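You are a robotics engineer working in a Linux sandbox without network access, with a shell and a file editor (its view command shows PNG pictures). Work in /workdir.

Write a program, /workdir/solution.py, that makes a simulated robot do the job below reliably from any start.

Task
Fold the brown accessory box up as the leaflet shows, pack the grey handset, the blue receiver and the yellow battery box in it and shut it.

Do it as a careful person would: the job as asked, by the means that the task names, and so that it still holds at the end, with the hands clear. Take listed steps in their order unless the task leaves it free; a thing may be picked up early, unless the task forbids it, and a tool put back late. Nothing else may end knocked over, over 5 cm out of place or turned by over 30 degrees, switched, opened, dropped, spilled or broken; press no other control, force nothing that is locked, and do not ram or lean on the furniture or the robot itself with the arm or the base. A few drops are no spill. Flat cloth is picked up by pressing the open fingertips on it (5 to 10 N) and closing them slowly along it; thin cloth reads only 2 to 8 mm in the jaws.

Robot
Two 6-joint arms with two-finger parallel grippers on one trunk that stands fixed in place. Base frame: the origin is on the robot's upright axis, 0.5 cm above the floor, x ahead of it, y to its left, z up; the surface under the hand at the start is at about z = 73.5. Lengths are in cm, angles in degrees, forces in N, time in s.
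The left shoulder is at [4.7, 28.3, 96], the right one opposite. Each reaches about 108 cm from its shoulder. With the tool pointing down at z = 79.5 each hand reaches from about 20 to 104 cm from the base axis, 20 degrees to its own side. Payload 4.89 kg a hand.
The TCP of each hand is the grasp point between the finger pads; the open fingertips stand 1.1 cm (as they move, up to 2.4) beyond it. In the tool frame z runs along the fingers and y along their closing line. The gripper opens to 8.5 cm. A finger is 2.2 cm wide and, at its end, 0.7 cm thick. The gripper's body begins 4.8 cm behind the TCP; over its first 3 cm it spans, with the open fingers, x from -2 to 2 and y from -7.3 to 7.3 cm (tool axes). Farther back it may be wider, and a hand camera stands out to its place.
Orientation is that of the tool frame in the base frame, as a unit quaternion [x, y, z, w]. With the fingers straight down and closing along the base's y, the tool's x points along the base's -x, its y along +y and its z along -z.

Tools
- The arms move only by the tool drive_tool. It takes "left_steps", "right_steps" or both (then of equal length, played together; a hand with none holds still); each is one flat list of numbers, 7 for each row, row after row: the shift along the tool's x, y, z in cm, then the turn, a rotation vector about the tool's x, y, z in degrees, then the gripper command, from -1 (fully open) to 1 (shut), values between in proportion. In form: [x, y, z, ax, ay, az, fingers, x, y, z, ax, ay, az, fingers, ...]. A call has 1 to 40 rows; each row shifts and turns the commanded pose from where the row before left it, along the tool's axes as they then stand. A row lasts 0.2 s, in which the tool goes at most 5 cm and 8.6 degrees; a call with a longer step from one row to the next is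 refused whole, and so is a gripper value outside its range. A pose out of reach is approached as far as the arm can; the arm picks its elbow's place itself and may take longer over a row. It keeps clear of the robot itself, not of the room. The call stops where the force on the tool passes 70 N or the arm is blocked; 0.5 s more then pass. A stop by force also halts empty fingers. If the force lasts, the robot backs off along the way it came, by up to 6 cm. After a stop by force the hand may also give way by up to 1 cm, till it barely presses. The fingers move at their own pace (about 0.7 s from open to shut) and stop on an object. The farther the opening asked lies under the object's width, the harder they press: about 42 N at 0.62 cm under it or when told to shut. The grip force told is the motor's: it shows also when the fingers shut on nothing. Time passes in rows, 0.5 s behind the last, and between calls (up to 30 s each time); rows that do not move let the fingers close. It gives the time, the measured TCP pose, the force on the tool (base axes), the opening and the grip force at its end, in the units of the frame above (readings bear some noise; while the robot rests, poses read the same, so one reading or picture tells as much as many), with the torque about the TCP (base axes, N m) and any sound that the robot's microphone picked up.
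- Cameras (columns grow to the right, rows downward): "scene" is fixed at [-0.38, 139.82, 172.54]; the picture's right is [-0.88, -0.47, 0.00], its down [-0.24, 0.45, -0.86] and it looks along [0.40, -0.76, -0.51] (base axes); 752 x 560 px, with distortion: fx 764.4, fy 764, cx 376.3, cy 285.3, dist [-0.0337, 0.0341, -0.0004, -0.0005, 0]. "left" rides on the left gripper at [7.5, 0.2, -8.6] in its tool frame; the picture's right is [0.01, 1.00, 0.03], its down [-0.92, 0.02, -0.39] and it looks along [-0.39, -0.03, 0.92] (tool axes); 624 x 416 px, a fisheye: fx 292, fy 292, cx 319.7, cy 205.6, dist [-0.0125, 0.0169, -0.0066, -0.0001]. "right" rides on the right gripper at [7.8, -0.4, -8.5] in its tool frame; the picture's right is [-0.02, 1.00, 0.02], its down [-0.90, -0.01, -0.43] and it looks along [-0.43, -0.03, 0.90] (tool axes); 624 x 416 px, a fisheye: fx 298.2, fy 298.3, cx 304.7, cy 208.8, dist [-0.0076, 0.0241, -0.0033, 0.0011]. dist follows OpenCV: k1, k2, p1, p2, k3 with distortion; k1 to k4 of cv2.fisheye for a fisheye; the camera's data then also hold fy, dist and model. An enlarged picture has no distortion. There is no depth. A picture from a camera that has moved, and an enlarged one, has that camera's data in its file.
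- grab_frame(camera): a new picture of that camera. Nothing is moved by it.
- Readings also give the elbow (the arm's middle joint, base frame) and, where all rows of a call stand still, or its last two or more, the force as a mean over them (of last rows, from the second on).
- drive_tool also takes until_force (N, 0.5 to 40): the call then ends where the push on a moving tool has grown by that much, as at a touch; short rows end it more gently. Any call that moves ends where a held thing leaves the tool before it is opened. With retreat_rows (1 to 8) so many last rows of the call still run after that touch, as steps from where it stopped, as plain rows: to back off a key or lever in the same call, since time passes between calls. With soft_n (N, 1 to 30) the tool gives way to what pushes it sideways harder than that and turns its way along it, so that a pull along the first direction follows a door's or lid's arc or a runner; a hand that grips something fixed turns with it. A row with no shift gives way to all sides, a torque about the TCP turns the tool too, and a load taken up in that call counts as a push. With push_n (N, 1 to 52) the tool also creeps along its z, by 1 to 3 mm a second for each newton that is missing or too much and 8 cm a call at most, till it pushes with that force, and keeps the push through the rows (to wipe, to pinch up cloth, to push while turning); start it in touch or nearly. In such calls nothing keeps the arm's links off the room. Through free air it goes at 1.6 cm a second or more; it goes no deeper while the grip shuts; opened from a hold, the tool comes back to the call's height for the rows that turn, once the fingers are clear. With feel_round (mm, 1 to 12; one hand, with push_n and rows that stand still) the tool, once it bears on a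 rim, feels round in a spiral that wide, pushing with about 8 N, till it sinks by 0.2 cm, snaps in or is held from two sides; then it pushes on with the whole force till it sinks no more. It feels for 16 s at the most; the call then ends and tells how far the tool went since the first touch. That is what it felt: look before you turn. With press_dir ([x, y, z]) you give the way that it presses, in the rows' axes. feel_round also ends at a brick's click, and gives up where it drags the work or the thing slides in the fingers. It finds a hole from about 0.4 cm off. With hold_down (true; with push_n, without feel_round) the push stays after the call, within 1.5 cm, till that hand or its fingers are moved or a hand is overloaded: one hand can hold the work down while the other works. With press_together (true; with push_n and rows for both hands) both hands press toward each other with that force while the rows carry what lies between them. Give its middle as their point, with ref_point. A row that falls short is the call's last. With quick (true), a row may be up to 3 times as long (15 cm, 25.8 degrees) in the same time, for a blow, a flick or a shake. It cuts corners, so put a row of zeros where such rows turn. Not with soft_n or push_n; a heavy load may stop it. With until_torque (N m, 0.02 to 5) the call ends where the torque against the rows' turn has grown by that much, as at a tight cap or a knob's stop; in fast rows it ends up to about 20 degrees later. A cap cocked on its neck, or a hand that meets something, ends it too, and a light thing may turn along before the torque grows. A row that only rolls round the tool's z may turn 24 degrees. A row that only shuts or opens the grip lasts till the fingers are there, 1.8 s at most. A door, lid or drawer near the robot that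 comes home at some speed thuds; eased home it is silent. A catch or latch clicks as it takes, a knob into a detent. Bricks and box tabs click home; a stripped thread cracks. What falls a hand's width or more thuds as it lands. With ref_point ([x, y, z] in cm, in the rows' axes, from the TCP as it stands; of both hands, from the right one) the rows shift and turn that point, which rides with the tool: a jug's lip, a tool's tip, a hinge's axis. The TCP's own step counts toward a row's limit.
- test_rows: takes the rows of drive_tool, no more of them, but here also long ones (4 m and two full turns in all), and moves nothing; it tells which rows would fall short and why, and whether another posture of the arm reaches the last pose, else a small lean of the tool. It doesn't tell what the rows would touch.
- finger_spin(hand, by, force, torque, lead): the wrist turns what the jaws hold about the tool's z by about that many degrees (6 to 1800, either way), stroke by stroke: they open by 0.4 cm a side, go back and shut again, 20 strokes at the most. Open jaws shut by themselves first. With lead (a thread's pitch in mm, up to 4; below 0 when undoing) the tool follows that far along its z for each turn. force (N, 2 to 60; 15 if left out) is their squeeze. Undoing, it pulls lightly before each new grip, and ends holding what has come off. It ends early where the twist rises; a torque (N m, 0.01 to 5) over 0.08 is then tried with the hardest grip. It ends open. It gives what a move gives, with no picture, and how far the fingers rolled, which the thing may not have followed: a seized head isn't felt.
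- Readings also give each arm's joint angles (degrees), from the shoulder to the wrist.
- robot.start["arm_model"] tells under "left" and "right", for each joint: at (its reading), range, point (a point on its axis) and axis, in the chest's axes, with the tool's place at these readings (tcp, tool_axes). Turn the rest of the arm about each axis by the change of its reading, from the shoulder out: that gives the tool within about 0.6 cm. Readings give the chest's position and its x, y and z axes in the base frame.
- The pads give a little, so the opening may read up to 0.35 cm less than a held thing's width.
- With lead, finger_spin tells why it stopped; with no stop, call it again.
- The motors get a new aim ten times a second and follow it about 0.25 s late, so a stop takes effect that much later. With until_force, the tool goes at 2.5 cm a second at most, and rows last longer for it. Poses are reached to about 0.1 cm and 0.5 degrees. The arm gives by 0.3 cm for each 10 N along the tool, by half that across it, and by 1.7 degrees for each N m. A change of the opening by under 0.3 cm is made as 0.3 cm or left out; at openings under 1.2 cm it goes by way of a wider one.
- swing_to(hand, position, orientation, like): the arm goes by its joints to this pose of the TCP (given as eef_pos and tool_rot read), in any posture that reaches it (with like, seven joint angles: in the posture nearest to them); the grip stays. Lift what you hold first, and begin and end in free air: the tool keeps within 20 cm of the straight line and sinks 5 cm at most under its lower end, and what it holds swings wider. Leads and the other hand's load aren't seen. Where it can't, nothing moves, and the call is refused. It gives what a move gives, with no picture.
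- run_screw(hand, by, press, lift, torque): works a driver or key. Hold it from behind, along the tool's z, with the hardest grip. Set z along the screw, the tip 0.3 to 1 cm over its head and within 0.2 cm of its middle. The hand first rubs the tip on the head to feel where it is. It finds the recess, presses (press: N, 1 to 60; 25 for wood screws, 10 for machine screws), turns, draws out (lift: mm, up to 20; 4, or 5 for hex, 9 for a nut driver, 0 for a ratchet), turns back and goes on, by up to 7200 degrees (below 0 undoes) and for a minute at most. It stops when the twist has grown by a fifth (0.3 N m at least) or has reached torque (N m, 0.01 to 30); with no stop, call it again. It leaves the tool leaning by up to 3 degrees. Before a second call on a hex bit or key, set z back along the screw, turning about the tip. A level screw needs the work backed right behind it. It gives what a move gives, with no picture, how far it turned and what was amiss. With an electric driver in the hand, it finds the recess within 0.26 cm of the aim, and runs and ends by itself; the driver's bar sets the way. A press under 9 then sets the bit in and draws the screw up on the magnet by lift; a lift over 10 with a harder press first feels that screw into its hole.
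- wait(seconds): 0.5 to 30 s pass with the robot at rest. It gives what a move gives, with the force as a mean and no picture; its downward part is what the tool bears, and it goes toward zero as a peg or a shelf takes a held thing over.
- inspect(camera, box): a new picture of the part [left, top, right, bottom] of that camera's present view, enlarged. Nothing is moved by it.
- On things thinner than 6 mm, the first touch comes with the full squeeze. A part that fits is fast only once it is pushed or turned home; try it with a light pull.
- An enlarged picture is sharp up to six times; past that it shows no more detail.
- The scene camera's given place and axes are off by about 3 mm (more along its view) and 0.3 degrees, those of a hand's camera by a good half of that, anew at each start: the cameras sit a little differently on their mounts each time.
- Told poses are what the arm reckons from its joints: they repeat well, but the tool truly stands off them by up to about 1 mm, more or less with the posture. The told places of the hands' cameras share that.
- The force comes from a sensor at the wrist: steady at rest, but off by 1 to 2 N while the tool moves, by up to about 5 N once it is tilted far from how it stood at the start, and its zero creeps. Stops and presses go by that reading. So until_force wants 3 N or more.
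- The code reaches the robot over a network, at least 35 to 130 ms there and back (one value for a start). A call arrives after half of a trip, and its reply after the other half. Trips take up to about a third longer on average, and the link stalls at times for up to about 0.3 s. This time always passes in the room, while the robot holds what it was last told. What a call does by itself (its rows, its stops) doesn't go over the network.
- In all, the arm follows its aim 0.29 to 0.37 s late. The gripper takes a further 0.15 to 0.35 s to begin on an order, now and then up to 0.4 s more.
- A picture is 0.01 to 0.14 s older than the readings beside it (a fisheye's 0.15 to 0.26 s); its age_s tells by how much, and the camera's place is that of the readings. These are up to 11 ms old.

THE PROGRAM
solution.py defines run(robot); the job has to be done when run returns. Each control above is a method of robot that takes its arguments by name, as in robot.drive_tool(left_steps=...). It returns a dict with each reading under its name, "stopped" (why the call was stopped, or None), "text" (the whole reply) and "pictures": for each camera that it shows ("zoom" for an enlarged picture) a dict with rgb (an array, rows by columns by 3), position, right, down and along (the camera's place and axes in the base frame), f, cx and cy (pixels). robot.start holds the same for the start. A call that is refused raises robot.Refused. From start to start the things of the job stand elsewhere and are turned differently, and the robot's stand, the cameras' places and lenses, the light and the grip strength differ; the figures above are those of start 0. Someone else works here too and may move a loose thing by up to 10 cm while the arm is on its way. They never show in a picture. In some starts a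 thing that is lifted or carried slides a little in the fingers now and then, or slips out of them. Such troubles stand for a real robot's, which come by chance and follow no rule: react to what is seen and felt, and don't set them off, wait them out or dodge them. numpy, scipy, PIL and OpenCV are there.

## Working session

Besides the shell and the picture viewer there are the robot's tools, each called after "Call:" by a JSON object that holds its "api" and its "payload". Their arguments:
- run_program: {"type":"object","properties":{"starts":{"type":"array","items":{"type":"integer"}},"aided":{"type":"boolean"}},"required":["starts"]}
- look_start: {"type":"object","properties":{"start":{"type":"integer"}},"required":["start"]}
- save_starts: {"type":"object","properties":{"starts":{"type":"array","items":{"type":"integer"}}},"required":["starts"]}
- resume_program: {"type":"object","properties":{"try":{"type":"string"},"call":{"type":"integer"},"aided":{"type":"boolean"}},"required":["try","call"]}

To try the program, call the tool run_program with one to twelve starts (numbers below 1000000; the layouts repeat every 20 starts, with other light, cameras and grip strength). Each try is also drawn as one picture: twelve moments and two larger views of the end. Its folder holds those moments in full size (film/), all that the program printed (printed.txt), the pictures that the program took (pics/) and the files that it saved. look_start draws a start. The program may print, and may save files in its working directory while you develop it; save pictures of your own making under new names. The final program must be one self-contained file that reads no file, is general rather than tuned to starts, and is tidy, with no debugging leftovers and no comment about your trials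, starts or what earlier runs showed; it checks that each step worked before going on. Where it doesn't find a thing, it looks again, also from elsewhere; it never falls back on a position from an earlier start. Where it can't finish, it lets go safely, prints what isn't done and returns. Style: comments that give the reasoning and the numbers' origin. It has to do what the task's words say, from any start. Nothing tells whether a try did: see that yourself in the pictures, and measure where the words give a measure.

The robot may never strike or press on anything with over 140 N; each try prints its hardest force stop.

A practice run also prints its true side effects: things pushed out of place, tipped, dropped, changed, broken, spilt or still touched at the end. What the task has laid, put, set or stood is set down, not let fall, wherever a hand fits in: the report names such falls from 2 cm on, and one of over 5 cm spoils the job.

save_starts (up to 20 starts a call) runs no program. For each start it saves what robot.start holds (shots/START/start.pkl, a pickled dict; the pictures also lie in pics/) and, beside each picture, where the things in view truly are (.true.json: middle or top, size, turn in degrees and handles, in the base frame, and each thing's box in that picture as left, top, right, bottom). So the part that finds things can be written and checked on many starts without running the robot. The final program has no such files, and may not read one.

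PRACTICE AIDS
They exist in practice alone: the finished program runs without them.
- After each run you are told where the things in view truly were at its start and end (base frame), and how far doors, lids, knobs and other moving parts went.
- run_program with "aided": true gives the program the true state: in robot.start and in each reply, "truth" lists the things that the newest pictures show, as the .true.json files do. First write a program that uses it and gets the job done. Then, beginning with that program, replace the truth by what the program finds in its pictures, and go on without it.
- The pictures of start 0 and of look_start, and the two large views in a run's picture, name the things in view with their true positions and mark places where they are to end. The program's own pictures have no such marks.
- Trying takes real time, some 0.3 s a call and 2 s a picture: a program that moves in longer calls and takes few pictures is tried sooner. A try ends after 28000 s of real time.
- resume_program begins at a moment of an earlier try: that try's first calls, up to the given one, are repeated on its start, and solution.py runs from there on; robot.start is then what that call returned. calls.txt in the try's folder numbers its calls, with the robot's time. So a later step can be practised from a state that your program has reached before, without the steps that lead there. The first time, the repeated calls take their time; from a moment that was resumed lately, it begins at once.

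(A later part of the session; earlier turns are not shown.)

View /tmp/a.png

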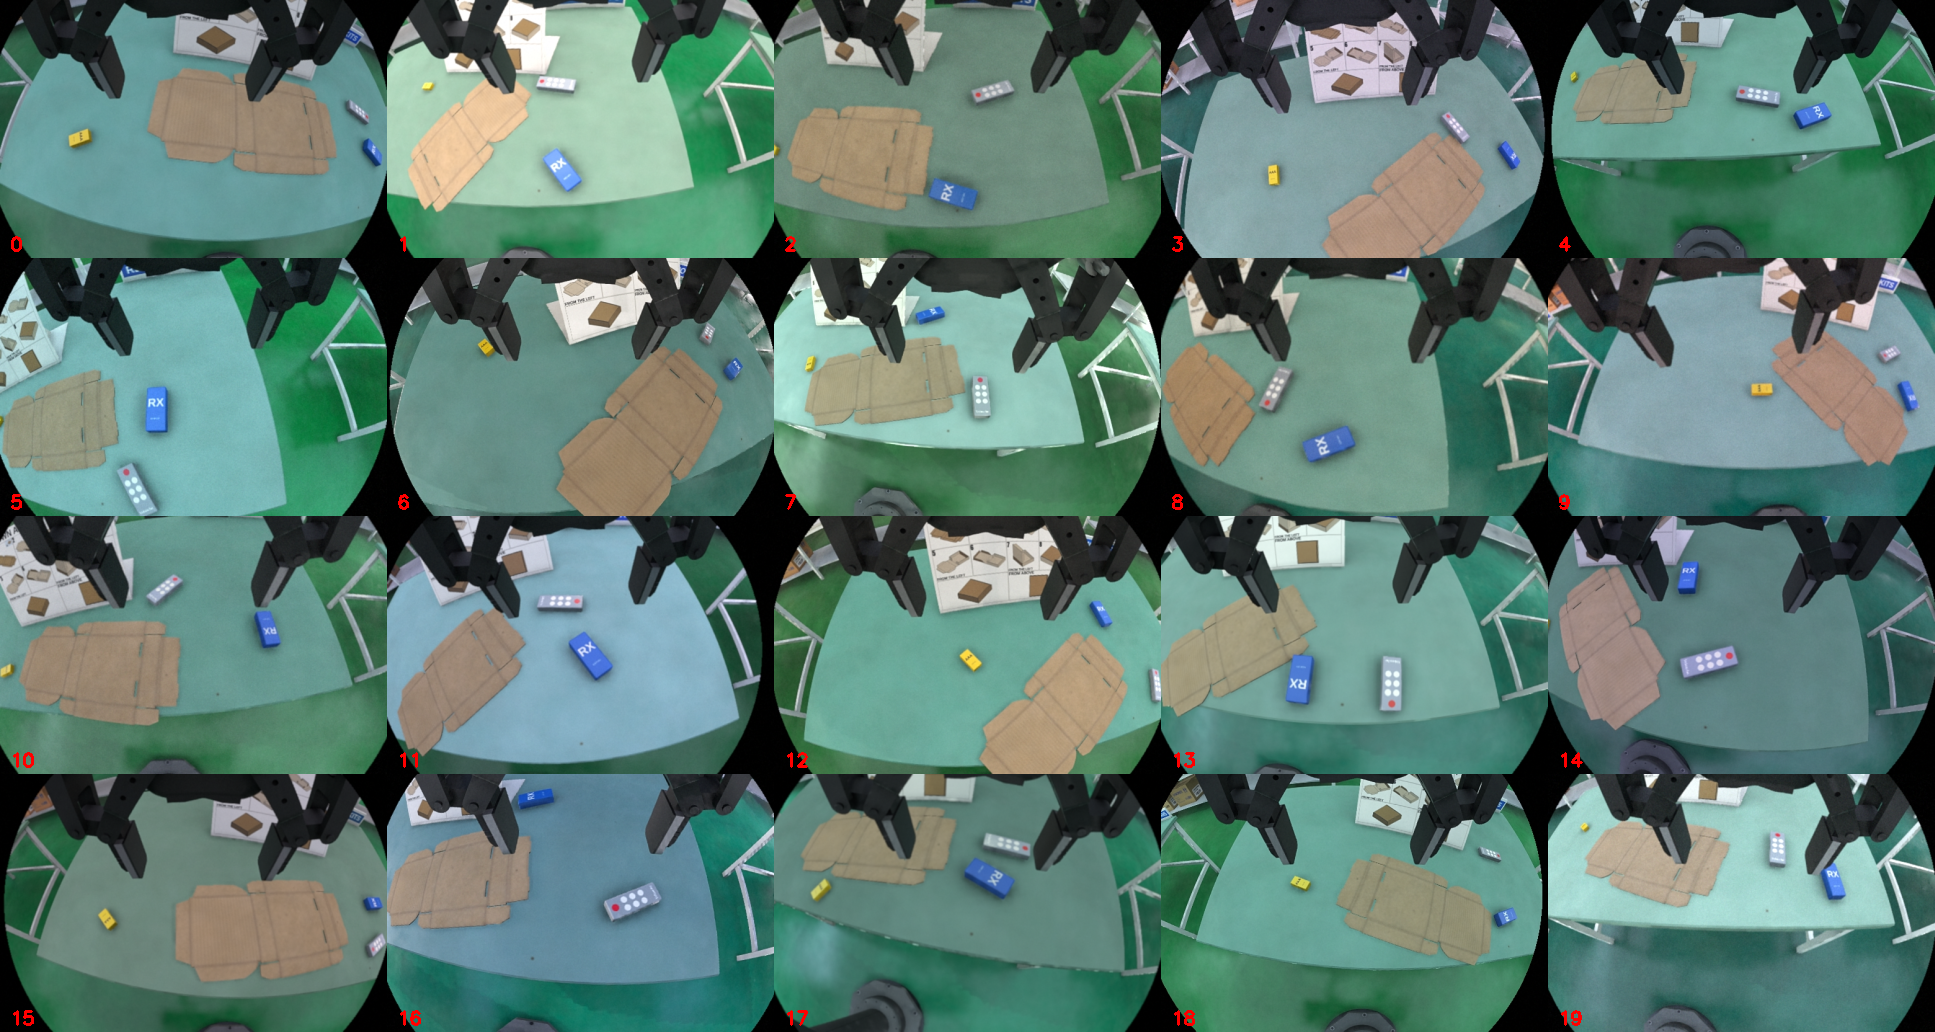

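```bash
cd /workdir && ls . dev runs && cat dev/core1.py
```

```text
.:
__pycache__
dev
pics
runs
shots
solution.py
start0

dev:
aid.py
core1.py
core3.py
core3_v1.txt
e1.py
e2.py
fitc.py
geo.py
last.sh
lay.py
lib0.py
m1.py
m2.py
mk.sh
mont.py
rect.py
top.py

runs:
002_start4
003_start4
004_start4
005_start4
006_start4
007_start4
008_start0
009_start0
010_start0
011_start0
012_start0
013_start0
014_start0
015_start0
016_start0
017_start0
018_start0
019_start0
020_start0
021_start0
022_start0
023_start0
024_start0
025_start0
026_start0
027_start0
028_start0
029_start0
import re

import cv2
import numpy as np
from numpy.linalg import norm
from scipy import ndimage
from scipy.optimize import least_squares
from scipy.spatial.transform import Rotation

X, Y, Z = np.eye(3)
HANDS = ("left", "right")

# ---------------------------------------------------------------------------------------------
# The blank, in its own frame: origin on the table under the middle of the floor, y toward the
# lid, x across. All figures are the die-cut's measures in cm; hinges lie in the card's mid-plane.
CARD = 0.3
SIDE_X, END_Y, EAR_Y, WALL = 8.65, 8.15, 7.83, 4.1
TOP, INNER = 0.68, 3.88
WING_X, LID, WING, FLAP = 8.2, 15.3, 3.3, 3.3
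LID_Y = END_Y + WALL
FLAP_Y = LID_Y + LID


class Trouble(Exception):
    """A step did not work out."""


def vec(*parts):
    return np.array(parts, float)


def unit(v):
    return np.asarray(v, float) / norm(v)


def sind(deg):
    return np.sin(np.radians(deg))


def cosd(deg):
    return np.cos(np.radians(deg))


def rot(axis, deg):
    return Rotation.from_rotvec(unit(axis) * np.radians(deg)).as_matrix()


def spin(R, S):
    """The turn from axes R to axes S, as a rotation vector in degrees along R's axes."""
    return Rotation.from_matrix(R.T @ S).as_rotvec(degrees=True)


def wrap(deg, period=360):
    return (deg + period / 2) % period - period / 2


def tool_axes(along, camera_side):
    """Tool orientation with the fingers pointing along, and the camera (tool +x) to that side."""
    z = unit(along)
    x = unit(camera_side - z * (camera_side @ z))
    return np.column_stack([x, np.cross(z, x), z])


def tip_length(width):
    """How far the fingertips stand beyond the TCP: they swing on 5.7 cm links, upright at 1 cm."""
    return 2.32 - 5.7 * (1 - np.sqrt(1 - ((width / 2 - 0.52) / 5.7) ** 2)) + 0.0014 * width ** 2


class Pose:
    """Where a hand is to be: TCP, tool axes and opening."""

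    def __init__(self, p, R, width):
        self.p, self.R, self.width = np.asarray(p, float), R, width

    def __add__(self, shift):
        return Pose(self.p + shift, self.R, self.width)

    def opened(self, width):
        return Pose(self.p, self.R, width)

    @property
    def tips(self):
        return self.p + self.R[:, 2] * tip_length(self.width)


class Frame:
    """The blank's frame on the table. Its x always points away from the robot, so with the lid
    to the right it is a mirror image: blank and robot are symmetric, and one plan serves both."""

    def __init__(self, x, y, z, yaw, mirror=1):
        self.origin, self.yaw, self.mirror = vec(x, y, z), yaw, mirror
        self.axes = rot(Z, yaw) * vec(mirror, 1, 1)

    def world(self, p):
        return self.origin + np.asarray(p, float) @ self.axes.T

    def local(self, p):
        return (np.asarray(p, float) - self.origin) @ self.axes

    def pose(self, p, along, camera_side, width, finger=None):
        """The pose that puts the point between the fingertips at p; with finger (a direction),
        the inner edge of the fingertip on that side instead."""
        R = tool_axes(self.axes @ along, self.axes @ camera_side)
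        side = 0 if finger is None else np.sign(R[:, 1] @ self.axes @ finger)
        return Pose(self.world(p) - R @ vec(0, side * width / 2, tip_length(width)), R, width)


def leaning(toward, deg):
    """Direction of the fingers when the hand leans that way from upright."""
    return -Z * cosd(deg) - np.asarray(toward, float) * sind(deg)


class Arms:
    """Drives the hands through absolute poses and keeps the newest readings."""

    def __init__(self, robot):
        self.robot, self.now, self.heard = robot, robot.start, ""
        self.aim = {hand: self.at(hand) for hand in HANDS}
        self.zero = {hand: np.zeros(3) for hand in HANDS}

    def at(self, hand):
        R = Rotation.from_quat(self.now[hand + "_tool_rot"]).as_matrix()
        return Pose(self.now[hand + "_eef_pos"], R, min(self.now[hand + "_gripper_width"], 8.5))

    def force(self, hand):
        return np.array(self.now[hand + "_force"]) - self.zero[hand]

    def tare(self, hand):
        """In free air: zero the force, whose offset changes with tilt, and count from where the
        hand truly is, which takes out the arm's 0.1 cm of lag."""
        self.zero[hand] = np.array(self.now[hand + "_force"])
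        self.aim[hand] = self.at(hand).opened(self.aim[hand].width)

    def give(self, hand, push):
        """How far beyond a contact to aim for that push (N, base axes). The arm is a spring of
        about 31 N/cm away from its shoulder and 21 N/cm else; the elbow couples reach and height."""
        reach = self.aim[hand].p - vec(6, 42 if hand == "left" else -42, 0)
        turn = rot(Z, np.degrees(np.arctan2(reach[1], reach[0])))
        spring = turn @ np.array([[31, 0, -7], [0, 21, 0], [-7, 0, 21]]) @ turn.T
        return np.linalg.solve(spring, push)

    def spaced(self, ways, step, turn):
        """The ways with poses put in, one for each row. The hands pass their n-th poses together."""
        dense = {hand: [self.aim[hand]] for hand in ways}
        for i in range(max(map(len, ways.values()))):
            legs = {hand: (dense[hand][-1], way[min(i, len(way) - 1)]) for hand, way in ways.items()}
            count = max(max(norm(b.p - a.p) / step, norm(spin(a.R, b.R)) / turn, 1) for a, b in legs.values())
            for part in np.linspace(0, 1, int(np.ceil(count - 1e-6)) + 1)[1:]:
                for hand, (a, b) in legs.items():
                    R = a.R @ Rotation.from_rotvec(spin(a.R, b.R) * part, degrees=True).as_matrix()
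                    dense[hand].append(Pose(a.p + (b.p - a.p) * part, R, b.width))
        return {hand: way[1:] for hand, way in dense.items()}

    def rows(self, hand, way):
        return [float(number) for a, b in zip([self.aim[hand]] + way, way)
                for number in (*((b.p - a.p) @ a.R), *spin(a.R, b.R), np.clip(1 - b.width / 4.25, -1, 1))]

    def move(self, ways, step=4.5, turn=8.4, **options):
        """Play the ways ({hand: poses}). Returns whether a touch asked for ended them early."""
        self.heard = ""
        while all(ways.values()):
            ways = self.spaced(ways, step, turn)
            steps = {hand + "_steps": self.rows(hand, way[:40]) for hand, way in ways.items()}
            self.now = self.robot.drive_tool(**steps, **options)
            self.heard += self.now["text"]
            why = self.now["stopped"] or ("a pose is out of reach" if "short" in self.now["text"] else "")
            if not why:
                self.aim.update({hand: way[:40][-1] for hand, way in ways.items()})
                ways = {hand: way[40:] for hand, way in ways.items()}
                continue
            # After a stop the robot holds both hands where they are, not where they were sent.
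            done = max(int(re.search(r"row (\d+)|$", why).group(1) or 0) - 2, 0)
            ways = {hand: ways[hand][done:] if hand in ways else [self.aim[hand]] for hand in HANDS}
            self.aim = {hand: self.at(hand).opened(ways[hand][0].width) for hand in HANDS}
            if "until_force" in options and "as was asked" in why:
                return True
            # Card that stops pressing on a finger counts as a lost load. A real loss shows in
            # the opening, which is checked where it matters, so the move goes on.
            if "left the tool" not in why:
                raise Trouble("a move was cut short: " + why)
        return False

    def go(self, hand, *poses, **options):
        return self.move({hand: poses}, **options)

    def wait(self, seconds):
        self.now = self.robot.wait(seconds=seconds)
        self.heard += self.now["text"]

    def await_fingers(self, hands):
        """The fingers lag the arm by up to 1.5 s."""
        for _ in range(4):
            if all(abs(self.at(hand).width - self.aim[hand].width) < 0.35 for hand in hands):
                return
            self.wait(0.5)
```

```bash
cd /workdir && cat dev/core3.py
```

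```text
class Job:
    def __init__(self, robot):
        self.arms = Arms(robot)
        self.box = None

    @property
    def front(self):
        return "right" if self.box.mirror > 0 else "left"

    @property
    def back(self):
        return "left" if self.box.mirror > 0 else "right"

    def outward(self, hand):
        return Y if hand == self.back else -Y

    def travel(self, goals, height=7.0):
        """Up, across at a height over the table that clears the walls, and down to the goals."""
        arms = self.arms
        across, down = {}, {}
        for hand, goal in goals.items():
            here = arms.aim[hand]
            rise = [max(0, self.box.origin[2] + height - pose.tips[2]) for pose in (here, goal)]
            across[hand] = [here + Z * rise[0], goal + Z * rise[1]]
            down[hand] = [goal + Z * min(rise[1], 1.5), goal]
        arms.move(across)
        arms.await_fingers(goals)
        arms.move(down)

    def hold_pose(self, hand, y, z=CARD):
        out = self.outward(hand)
        return self.box.pose((0, y, z + 0.5), leaning(out, 30), out, 0)

    def hold(self, hand, y, force, z=CARD):
        arms = self.arms
        touch = self.hold_pose(hand, y, z)
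        arms.tare(hand)
        arms.go(hand, touch, touch + arms.give(hand, -force * Z), step=0.6)

    def peel_pose(self, hand, p, out, width=8.5):
        side = self.outward(hand) if abs(out[0]) > 0.5 else -X
        return self.box.pose(p, leaning(out, 4), side, width, finger=out)

    def peel(self, hand, hinge, out, length, push, angle=75):
        """Raise a flat panel by its cut edge."""
        arms, box = self.arms, self.box
        inward = box.axes @ -out
        edge = hinge * vec(1, 1, 0) + out * length
        arms.tare(hand)
        down = arms.give(hand, -2 * Z)
        arms.go(hand, self.peel_pose(hand, edge + out * 0.8, out) + down,
                self.peel_pose(hand, edge + out * 0.8, out) + down,
                self.peel_pose(hand, edge, out) + down + arms.give(hand, inward * push * 0.7), step=0.6)
        for _ in range(4):
            missing = 0.9 * push - arms.force(hand) @ -inward
            if missing < 0.3 * push:
                break
            arms.go(hand, arms.aim[hand] + arms.give(hand, inward * missing))
        slip = inward * ((arms.at(hand).p - self.peel_pose(hand, edge, out).p) @ inward)
        way = []
        for a in np.r_[0, 3, np.linspace(8, angle, 7)]:
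            radial, tangent = out * cosd(a) + Z * sind(a), Z * cosd(a) - out * sind(a)
            load = box.axes @ (tangent * 13 / length - radial * push)
            way.append(self.peel_pose(hand, hinge + radial * length - tangent * 0.1, out) + slip + arms.give(hand, load))
        arms.go(hand, *way, step=1.5)
        log('   slip', slip, 'radial', arms.force(hand) @ box.axes @ radial)
        return np.linalg.norm(arms.force(hand)) > 2.5

    def fold(self, hand, hinge, out, length, angle, force):
        """Peel a panel up, get the pad behind it and bend it over."""
        arms, box = self.arms, self.box
        if not self.peel(hand, hinge, out, length, 18):
            raise Trouble("slipped off")
        self.crease(hand, hinge, out, length, angle, force)

    def crease(self, hand, hinge, out, length, angle, force):
        arms, box = self.arms, self.box
        width = 8.5 if out[0] else 3.5
        way = [self.peel_pose(hand, hinge + out * 1.0 + Z * (length + 1.2), out),
               self.peel_pose(hand, hinge + out * (length + 1) + Z * (length + 0.5), out, width),
               self.peel_pose(hand, hinge + out * (length + 0.8) + Z * 0.3, out, width)]
        arms.go(hand, *way, step=2.5)
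        way = []
        for a in (25, 45, 65, 85):
            way.append(self.peel_pose(hand, hinge + out * (length * cosd(a) + 0.1) + Z * max(0.3, length * sind(a) - 1.3), out, width))
        for a in np.linspace(100, angle, 4):
            radial, tangent = out * cosd(a) + Z * sind(a), Z * cosd(a) - out * sind(a)
            way.append(self.peel_pose(hand, hinge + radial * (length - 1.1) - tangent * CARD / 2, out, width)
                       + arms.give(hand, box.axes @ tangent * (force if a == angle else 4)))
        arms.go(hand, *way)
        if angle > 120:
            arms.wait(5)
        arms.go(hand, way[-2], way[-4], way[2], way[2] + Z * 3)

    def fold_sides(self):
        for s in (-1, 1):
            hinge, out = vec(s * SIDE_X, -2.5, CARD / 2), s * X
            goals = {self.front: self.peel_pose(self.front, hinge + out * (WALL + 0.8) + Z * 0.8, out)}
            if s < 0:
                goals[self.back] = self.hold_pose(self.back, 3.5) + Z * 0.8
            self.travel(goals)
            if s < 0:
                self.hold(self.back, 3.5, 36)
            self.fold(self.front, hinge, out, WALL, 160, 14)

    def ear_way(self, hand, s):
        end = self.outward(hand)
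        hinge = vec(s * (SIDE_X + 0.15), 0, 1.0) + end * EAR_Y
        way = []
        for a in np.linspace(-55, 150, 11):
            along, behind = end * cosd(a) - s * X * sind(a), end * sind(a) + s * X * cosd(a)
            half = max(0.7 * abs(behind[0]) + 1.1 * abs(behind[1]), 1.3 * abs(behind[0]) + 0.7 * abs(behind[1]))
            way.append(self.box.pose(hinge + along * 3.0 + behind * (half + CARD / 2), -Z, end, 0))
        return way

    def fold_ears(self):
        for hand, holder in ((self.front, self.back), (self.back, self.front)):
            for s in (1, -1):
                way = self.ear_way(hand, s)
                goals = {hand: way[0]}
                y = 3.5 * self.outward(holder)[1]
                if s > 0:
                    goals[holder] = self.hold_pose(holder, y) + Z * 0.8
                self.travel(goals)
                if s > 0:
                    self.hold(holder, y, 15)
                self.arms.go(hand, *way)
                self.arms.wait(4)
                self.arms.go(hand, *way[-2:-7:-1], way[-6] + Z * 5)

    def roll_front(self):
        arms, hand = self.arms, self.front
        hinge, out, length = vec(0, -LID_Y - TOP, CARD / 2), -Y, INNER
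        self.travel({hand: self.peel_pose(hand, hinge + out * (length + 0.8) + Z * 0.8, out),
                     self.back: self.hold_pose(self.back, 2.5) + Z * 0.8})
        self.hold(self.back, 2.5, 30)
        if not self.peel(hand, hinge, out, length, 18, 82): raise Trouble('x')

        def lead(y, z, lean, width=4.4):
            return self.box.pose((-4.5, y, z), leaning(-Y, lean), -X, width, finger=Y)

        arms.go(hand, self.peel_pose(hand, hinge + out + Z * (length + 1.5), out),
                self.peel_pose(hand, hinge + out * 10 + Z * (length + 1.5), out), lead(-18.5, 6, 45, 0))
        arms.await_fingers([hand])
        way = [lead(-END_Y - 6.6 * cosd(a), CARD / 2 + 6.6 * sind(a), 45 + a / 10, 0 if a < 50 else 4.4) for a in (10, 25, 40, 55, 70, 85)]
        arms.go(hand, lead(-18, 1.3, 45, 0))
        arms.go(hand, *way)
        arms.await_fingers([hand])
        for p in [(-7.0, 6.7, 55), (-5.9, 6.3, 54), (-5.2, 5.4, 42), (-4.8, 4.3, 34), (-5.0, 3.0, 19, 3.6), (-5.9, 2.2, 9, 2.5), (-6.8, 1.9, 0, 1.55), (-7.4, 1.5, 0, 0.9)]:
            arms.go(hand, lead(*p))
            arms.await_fingers([hand])
        top = self.hold_pose(self.back, -7.7, 4.4) + self.box.axes @ vec(6, 0, -0.4)
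        self.travel({self.back: top + Z * 1.5})
        arms.tare(self.back)
        for f in (0, 10, 20, 30, 40):
            arms.go(self.back, top + arms.give(self.back, -f * Z), step=0.6)
        arms.go(self.back, top + Z * 3)
        arms.go(hand, arms.aim[hand].opened(3), arms.aim[hand].opened(3) + Z * 5)

    def fold_lid_edges(self):
        hand = self.back
        panels = [(vec(s * WING_X, 21.5, CARD / 2), s * X) for s in (1, -1)] + [(vec(0, FLAP_Y, CARD / 2), Y)]
        for i, (hinge, out) in enumerate(panels):
            goals = {hand: self.peel_pose(hand, hinge + out * (WING + 0.8) + Z * 0.8, out)}
            if i == 0:
                goals[self.front] = self.hold_pose(self.front, 14) + Z * 0.8
            self.travel(goals)
            if i == 0:
                self.hold(self.front, 14, 38)
            self.fold(hand, hinge, out, WING, 165 if i < 2 else 100, 5)

    def raise_lid(self):
        arms, box, hand = self.arms, self.box, self.back

        def on_wing(angle, width):
            back, lid = rot(X, angle), rot(X, angle * 1.25)
            p = vec(0, END_Y, CARD / 2) + back @ Y * WALL + lid @ vec(-WING_X, 9.5, 1.3)
            return box.pose(p, lid @ leaning(Y, 45), lid @ -Y, width)

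        rim = box.axes @ vec(SIDE_X, 0, -0.45)
        self.travel({hand: on_wing(0, 3), self.front: self.hold_pose(self.front, -2, WALL + CARD / 2) + rim + Z * 1.5})
        arms.tare(self.front)
        arms.go(self.front, arms.aim[self.front] + Z * -1.05 + arms.give(self.front, -12 * Z), step=0.6)
        arms.go(hand, on_wing(0, 0))
        arms.go(hand, *[on_wing(a, 0) for a in np.linspace(0, 60, 11)])
        arms.go(hand, *[on_wing(a, 0) for a in np.linspace(54, 30, 5)])
        arms.go(hand, on_wing(30, 3))
        arms.await_fingers([hand])
        arms.go(hand, on_wing(30, 3) + Z * 10)

    def shut(self):
        arms, box, hand = self.arms, self.box, self.back
        hinge = vec(0, END_Y, CARD / 2)

        def pusher(hinge, r, a, lean):
            """the shut fingers' near edge on the lid's outer face"""
            p = hinge + r * vec(0, cosd(a), sind(a)) + CARD / 2 * vec(0, sind(a), -cosd(a))
            edge = 1.1 * vec(0, cosd(lean), -sind(lean)) * np.clip((180 - a - lean) / 20, -1, 1)
            return box.pose(p + edge, leaning(Y, lean), -Y, 0)

        self.travel({hand: pusher(hinge, 23, 13, 55)}, 12)
        arms.go(hand, pusher(hinge, 17.5, 15, 55))
        arms.go(hand, *[pusher(hinge, 17.5, a, 55) for a in (35, 50, 65, 80, 95)], *[pusher(hinge + Z * WALL, 13, a, 50) for a in (110, 125)], step=2.5)
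        arms.wait(4)
        arms.go(hand, *[pusher(hinge, 17, a, 55) for a in (100, 85, 70, 50)])

    def tuck(self):
        arms, box, hand = self.arms, self.box, self.back
        hinge = vec(0, END_Y, CARD / 2 + WALL)

        def on_lid(a, r):
            return hinge + rot(X, a) @ vec(0, r, -CARD / 2)

        def upper(p, lean):
            return box.pose(p, leaning(Y, lean), -X, 8.5, finger=-Y)

        def clamp(a):
            low = vec(0, END_Y + CARD / 2 + 0.1, 3.5)
            p = min((on_lid(a, r) for r in np.arange(6, 9, 0.02)), key=lambda p: abs(norm(p - low) - 8.5))
            return upper(p, np.degrees(np.arcsin((p[2] - low[2]) / 8.5)))

        def on_flap(a, flap, r=1.9):
            p = hinge + rot(X, a) @ Y * LID + rot(X, a + flap) @ vec(0, r, -CARD / 2)
            return box.pose(p + 0.45 * Y - 1.1 * vec(0, cosd(40), sind(40)), leaning(-Y, 40), -Y, 0)

        stop = box.pose(vec(0, -END_Y - CARD / 2, 3.6) - 1.1 * vec(0, cosd(40), sind(40)), leaning(-Y, 40), -Y, 0)
        self.travel({self.front: stop + box.axes @ -Y})
        arms.move({self.front: [stop], hand: [upper((0, 21, 14), 52), upper((0, 16, 10), 52)]})
        arms.await_fingers([hand])
        arms.go(hand, upper((0, 9, 11.3), 52), upper(on_lid(115, 7.8), 52))
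        for a in (135, 150, 163):
            if arms.go(hand, clamp(a), until_force=12): raise Trouble('jam')
        arms.go(self.front, stop + box.axes @ vec(0, -3, 0), stop + box.axes @ vec(0, -3, 5))
        for f in (50, 70, 88, 103):
            arms.go(self.front, on_flap(163, f))
        for a, f in ((166, 102), (169, 101)):
            arms.move({hand: [clamp(a)], self.front: [on_flap(a, f, 1.9 - (a - 163) / 12)]})
        arms.go(hand, clamp(172))
        arms.go(self.front, arms.aim[self.front] + box.axes @ vec(0, -4, 0))
        for a in (176, 180, 182):
            arms.go(hand, clamp(a))
        arms.wait(5)
        arms.go(hand, clamp(180) + box.axes @ vec(0, 1, 0), clamp(180) + box.axes @ vec(0, 1, 8), step=1)
        for _ in range(4): arms.wait(5)

    def pack(self, name, x, y, yaw):
        arms, box = self.arms, self.box
        span, height, across, spot = {"handset": (4.0, 1.9, 0, (-1.2, 3.8)), "receiver": (4.2, 2.5, 0, (-1.8, -2.7)), "battery": (5.2, 1.6, 90, (5.4, -2.2))}[name]
        hand = "left" if y > 0 else "right"
        grip = Frame(x, y, box.origin[2], wrap(yaw + across + 90, 180)).pose((0, 0, 0.4), -Z, -X, span)
        self.travel({hand: grip.opened(span + 2)})
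        arms.tare(hand)
        arms.go(hand, grip.opened(span - 0.3), grip.opened(span - 0.3))
        place = box.pose((*spot, 0.4 + CARD), -Z, -X, span).opened(span - 0.3)
        self.travel({hand: place}, 5.6)
        arms.go(hand, place.opened(span + 0.6))
        arms.await_fingers([hand])
        arms.go(hand, place.opened(span + 0.6) + Z * 7, place.opened(span + 0.6) + Z * 7 + Y * (25 if hand == "left" else -25))
```

```bash
cd /workdir && cat dev/aid.py dev/m1.py dev/m2.py dev/mk.sh dev/last.sh dev/mont.py dev/rect.py dev/lay.py
```

```text
# ======================= dev aids =======================
import json
from PIL import Image
np.set_printoptions(precision=2,suppress=True,linewidth=200)
def log(*a):
    with open('log.txt','a') as f: print(*a,file=f)
SHORT={'left side':'LS','right side':'RS','left front ear':'LF','right front ear':'RF','left back ear':'LB','right back ear':'RB','front wall':'FW','wall top':'WT','inner wall':'IW','back wall':'BW','lid':'LID','left lid wing':'LW','right lid wing':'RW','lid flap':'FL'}
class Spy:
    """logs every call with the truth's changes"""
    def __init__(s,robot):
        s.r=robot; s.start=robot.start; s.Refused=robot.Refused; s.T={}; s.n=0; s.shown={}; s.note('start',{},robot.start)
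    def note(s,name,kw,r):
        import traceback
        for t in r.get('truth') or []: s.T[t['name'].replace('brown accessory box','').strip() or 'box']=t
        with open('truth.jsonl','a') as f: f.write(json.dumps(dict(n=s.n,name=name,r={k:v for k,v in r.items() if k not in('pictures','arm_model')}),default=str)+'\n')
        cur={v:f"{v}{s.T[k]['now']+0.01:.0f}" for k,v in SHORT.items() if k in s.T}
        if 'box' in s.T: b=s.T['box']; cur['box']=f"box{b['centre']} y{b['yaw']:.0f} t{b['tilt']}"
        ch=' '.join(v for k,v in cur.items() if s.shown.get(k,k+'0')!=v and v!=k+'-0'); s.shown=cur
        who=[f.name for f in traceback.extract_stack() if f.name not in('note','call','go','move','wait','<lambda>')][-1]
        hs=[h for h in HANDS if h+'_steps' in kw] if name!='wait' else HANDS
        extra=r['text'].split('chest axes')[-1].split('\n',1)[1:] if 'chest axes' in r['text'] else []
        if name in('grab_frame','inspect') and not ch: return
        log(s.n,who if name=='drive_tool' else name,f"{r.get('t',0):.0f}s",*[f"{h[0]}F{r[h+'_force']} w{r[h+'_gripper_width']}".replace(', ',' ') for h in hs],ch,*[e[:250] for e in extra])
    def __getattr__(s,name):
        def call(**kw):
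            r=getattr(s.r,name)(**kw); s.n+=1; s.note(name,kw,r); return r
        return call
    def frame(s):
        b=s.T['box']; yaw=b['yaw']
        P=[(s.T[k]['pivot'][:2],v) for k,v in {'left side':(-8.65,0),'right side':(8.65,0),'front wall':(0,-8.15),'back wall':(0,8.15)}.items() if k in s.T]
        return Frame(b['centre'][0],b['centre'][1],(b['foot_top_z'][0]+b['centre'][2]-.15)/2,yaw,1 if abs(yaw)<90 else -1)
    def snap(s,name,P=None,rad=16,cam='scene'):
        c=s.grab_frame(camera=cam)['pictures'][cam]
        P=s.frame().world((0,0,2) if P is None else P); q=P-c['position']; d=q@c['along']
        u=c['f']*np.array([q@c['right'],q@c['down']])/d+[c['cx'],c['cy']]; d=rad*c['f']/d; H,W=c['rgb'].shape[:2]
        r=s.inspect(camera=cam,box=[int(max(0,u[0]-d*1.3)),int(max(0,u[1]-d)),int(min(W,u[0]+d*1.3)),int(min(H,u[1]+d))])
        Image.fromarray(r['pictures']['zoom']['rgb']).save(f'z_{s.n:03d}_{name}.png')
def dev(robot,f):
    spy=Spy(robot); job=Job(spy); job.box=spy.frame()
    for h in HANDS:
        if norm(job.arms.force(h))>8: job.arms.aim[h]+=job.arms.give(h,-job.arms.force(h))
    try: f(spy,job,job.arms)
    except Trouble as e: log('TROUBLE',e); spy.snap('trouble')
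def run(robot):
    spy=Spy(robot); job=Job(spy); arms=job.arms; job.box=spy.frame()
    def grips(f): return {job.front:f.pose((0,-3,CARD),-Z,-X,4.5),job.back:f.pose((0,22,CARD),-Z,-X,4.5)}
    b=job.box
    job.travel({h:p+Z for h,p in grips(b).items()})
    for h in HANDS: arms.tare(h)
    arms.move({h:[p,p+arms.give(h,-8*Z)] for h,p in grips(b).items()},step=.5)
    t=Frame(65,-4,b.origin[2],-3)
    arms.move({h:[p+arms.give(h,-8*Z)] for h,p in grips(t).items()},step=1.2)
    arms.move({h:[p+3*Z] for h,p in grips(t).items()})
    job.box=spy.frame(); job.fold_sides(); spy.snap('sides')
    job.box=spy.frame(); job.fold_ears(); spy.snap('ears')
    job.box=spy.frame(); job.roll_front(); spy.snap('front')
    job.box=spy.frame(); job.fold_lid_edges(); spy.snap('lid',(0,10,2),20)
def run(robot):
    def f(spy,job,arms):
        for n,p in (('handset',(77.3,-34.2,153)),('battery',(67.3,46.1,-159))):
            job.box=spy.frame(); job.pack(n,*p)
        job.raise_lid(); job.box=spy.frame(); job.shut(); job.box=spy.frame(); job.tuck(); spy.snap('shut')
    dev(robot,f)
cd /workdir; cat dev/core?.py dev/aid.py $1 > solution.py; python3 -m py_compile solution.py; date
cd /workdir; date; cd $(ls -d runs/*|tail -1); pwd; cat log.txt; tail -5 printed.txt; ls z_*.png >/dev/null 2>&1 && python3 ../../dev/mont.py 3 ${1:-.8} z_*.png
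import sys
from PIL import Image, ImageDraw
cols=int(sys.argv[1]); sc=float(sys.argv[2]); fs=sys.argv[3:]
ims=[Image.open(f).convert('RGB') for f in fs]
w=int(max(i.width for i in ims)*sc); h=int(max(i.height for i in ims)*sc)
W=Image.new('RGB',(w*cols,h*((len(fs)+cols-1)//cols)))
for k,(i,f) in enumerate(zip(ims,fs)):
    i=i.resize((int(i.width*sc),int(i.height*sc)),Image.LANCZOS); ImageDraw.Draw(i).text((3,3),f[-40:],fill=(255,255,0))
    W.paste(i,(k%cols*w,k//cols*h))
W.save('/tmp/a.png')
import sys; sys.path.insert(0,'/workdir/dev')
from lib0 import *
def load(p):
    c=json.load(open(p+'.json')); c={k:(np.array(v) if isinstance(v,list) else v) for k,v in c.items()}; c['rgb']=np.array(Image.open(p+'.png').convert('RGB')); return c
def rect(c,o,R,xr,yr,s):
    xs=np.arange(xr[0],xr[1],1/s); ys=np.arange(yr[0],yr[1],1/s)
    gx,gy=np.meshgrid(xs,ys,indexing='ij'); P=o+gx[...,None]*R[:,0]+gy[...,None]*R[:,1]
    u=project(c,P).astype(np.float32); return cv2.remap(c['rgb'],u[...,0],u[...,1],cv2.INTER_CUBIC)
if __name__=='__main__':
    out=[]
    for p in ('runs/003_start4/pics/004_zoom','runs/002_start4/pics/007_zoom'):
        im=rect(load(p),V(74.5,9.13,73.92),rot(Z,-1.2),(-14,14),(-19,32),30)
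        for x in range(-14,14):
            for y in range(-19,32):
                cv2.circle(im,((y+19)*30,(x+14)*30),2 if x%5==0 and y%5==0 else 0,(255,0,0) if x%5==0 and y%5==0 else (0,0,255),-1)
        out.append(im)
    Image.fromarray(np.vstack(out)).save('/tmp/a.png')
import json,glob,numpy as np,cv2
def truth(s):
    T={}
    for f in glob.glob(f'/workdir/shots/{s}/pics/*.true.json'):
        d=json.load(open(f))
        for t in (d if isinstance(d,list) else d.get('things',d.get('truth'))): T[t['name'].replace('brown accessory box','').strip() or 'box']=t
    return T
if __name__=='__main__':
    for s in range(20):
        T=truth(s)
        print(s,*[f"{k[:3]}({T[k]['centre'][0]:.0f},{T[k]['centre'][1]:.0f},{T[k]['yaw']:.0f})" if k in T else k[:3]+'?' for k in('box','grey handset','blue receiver','yellow battery box','box leaflet')])
```

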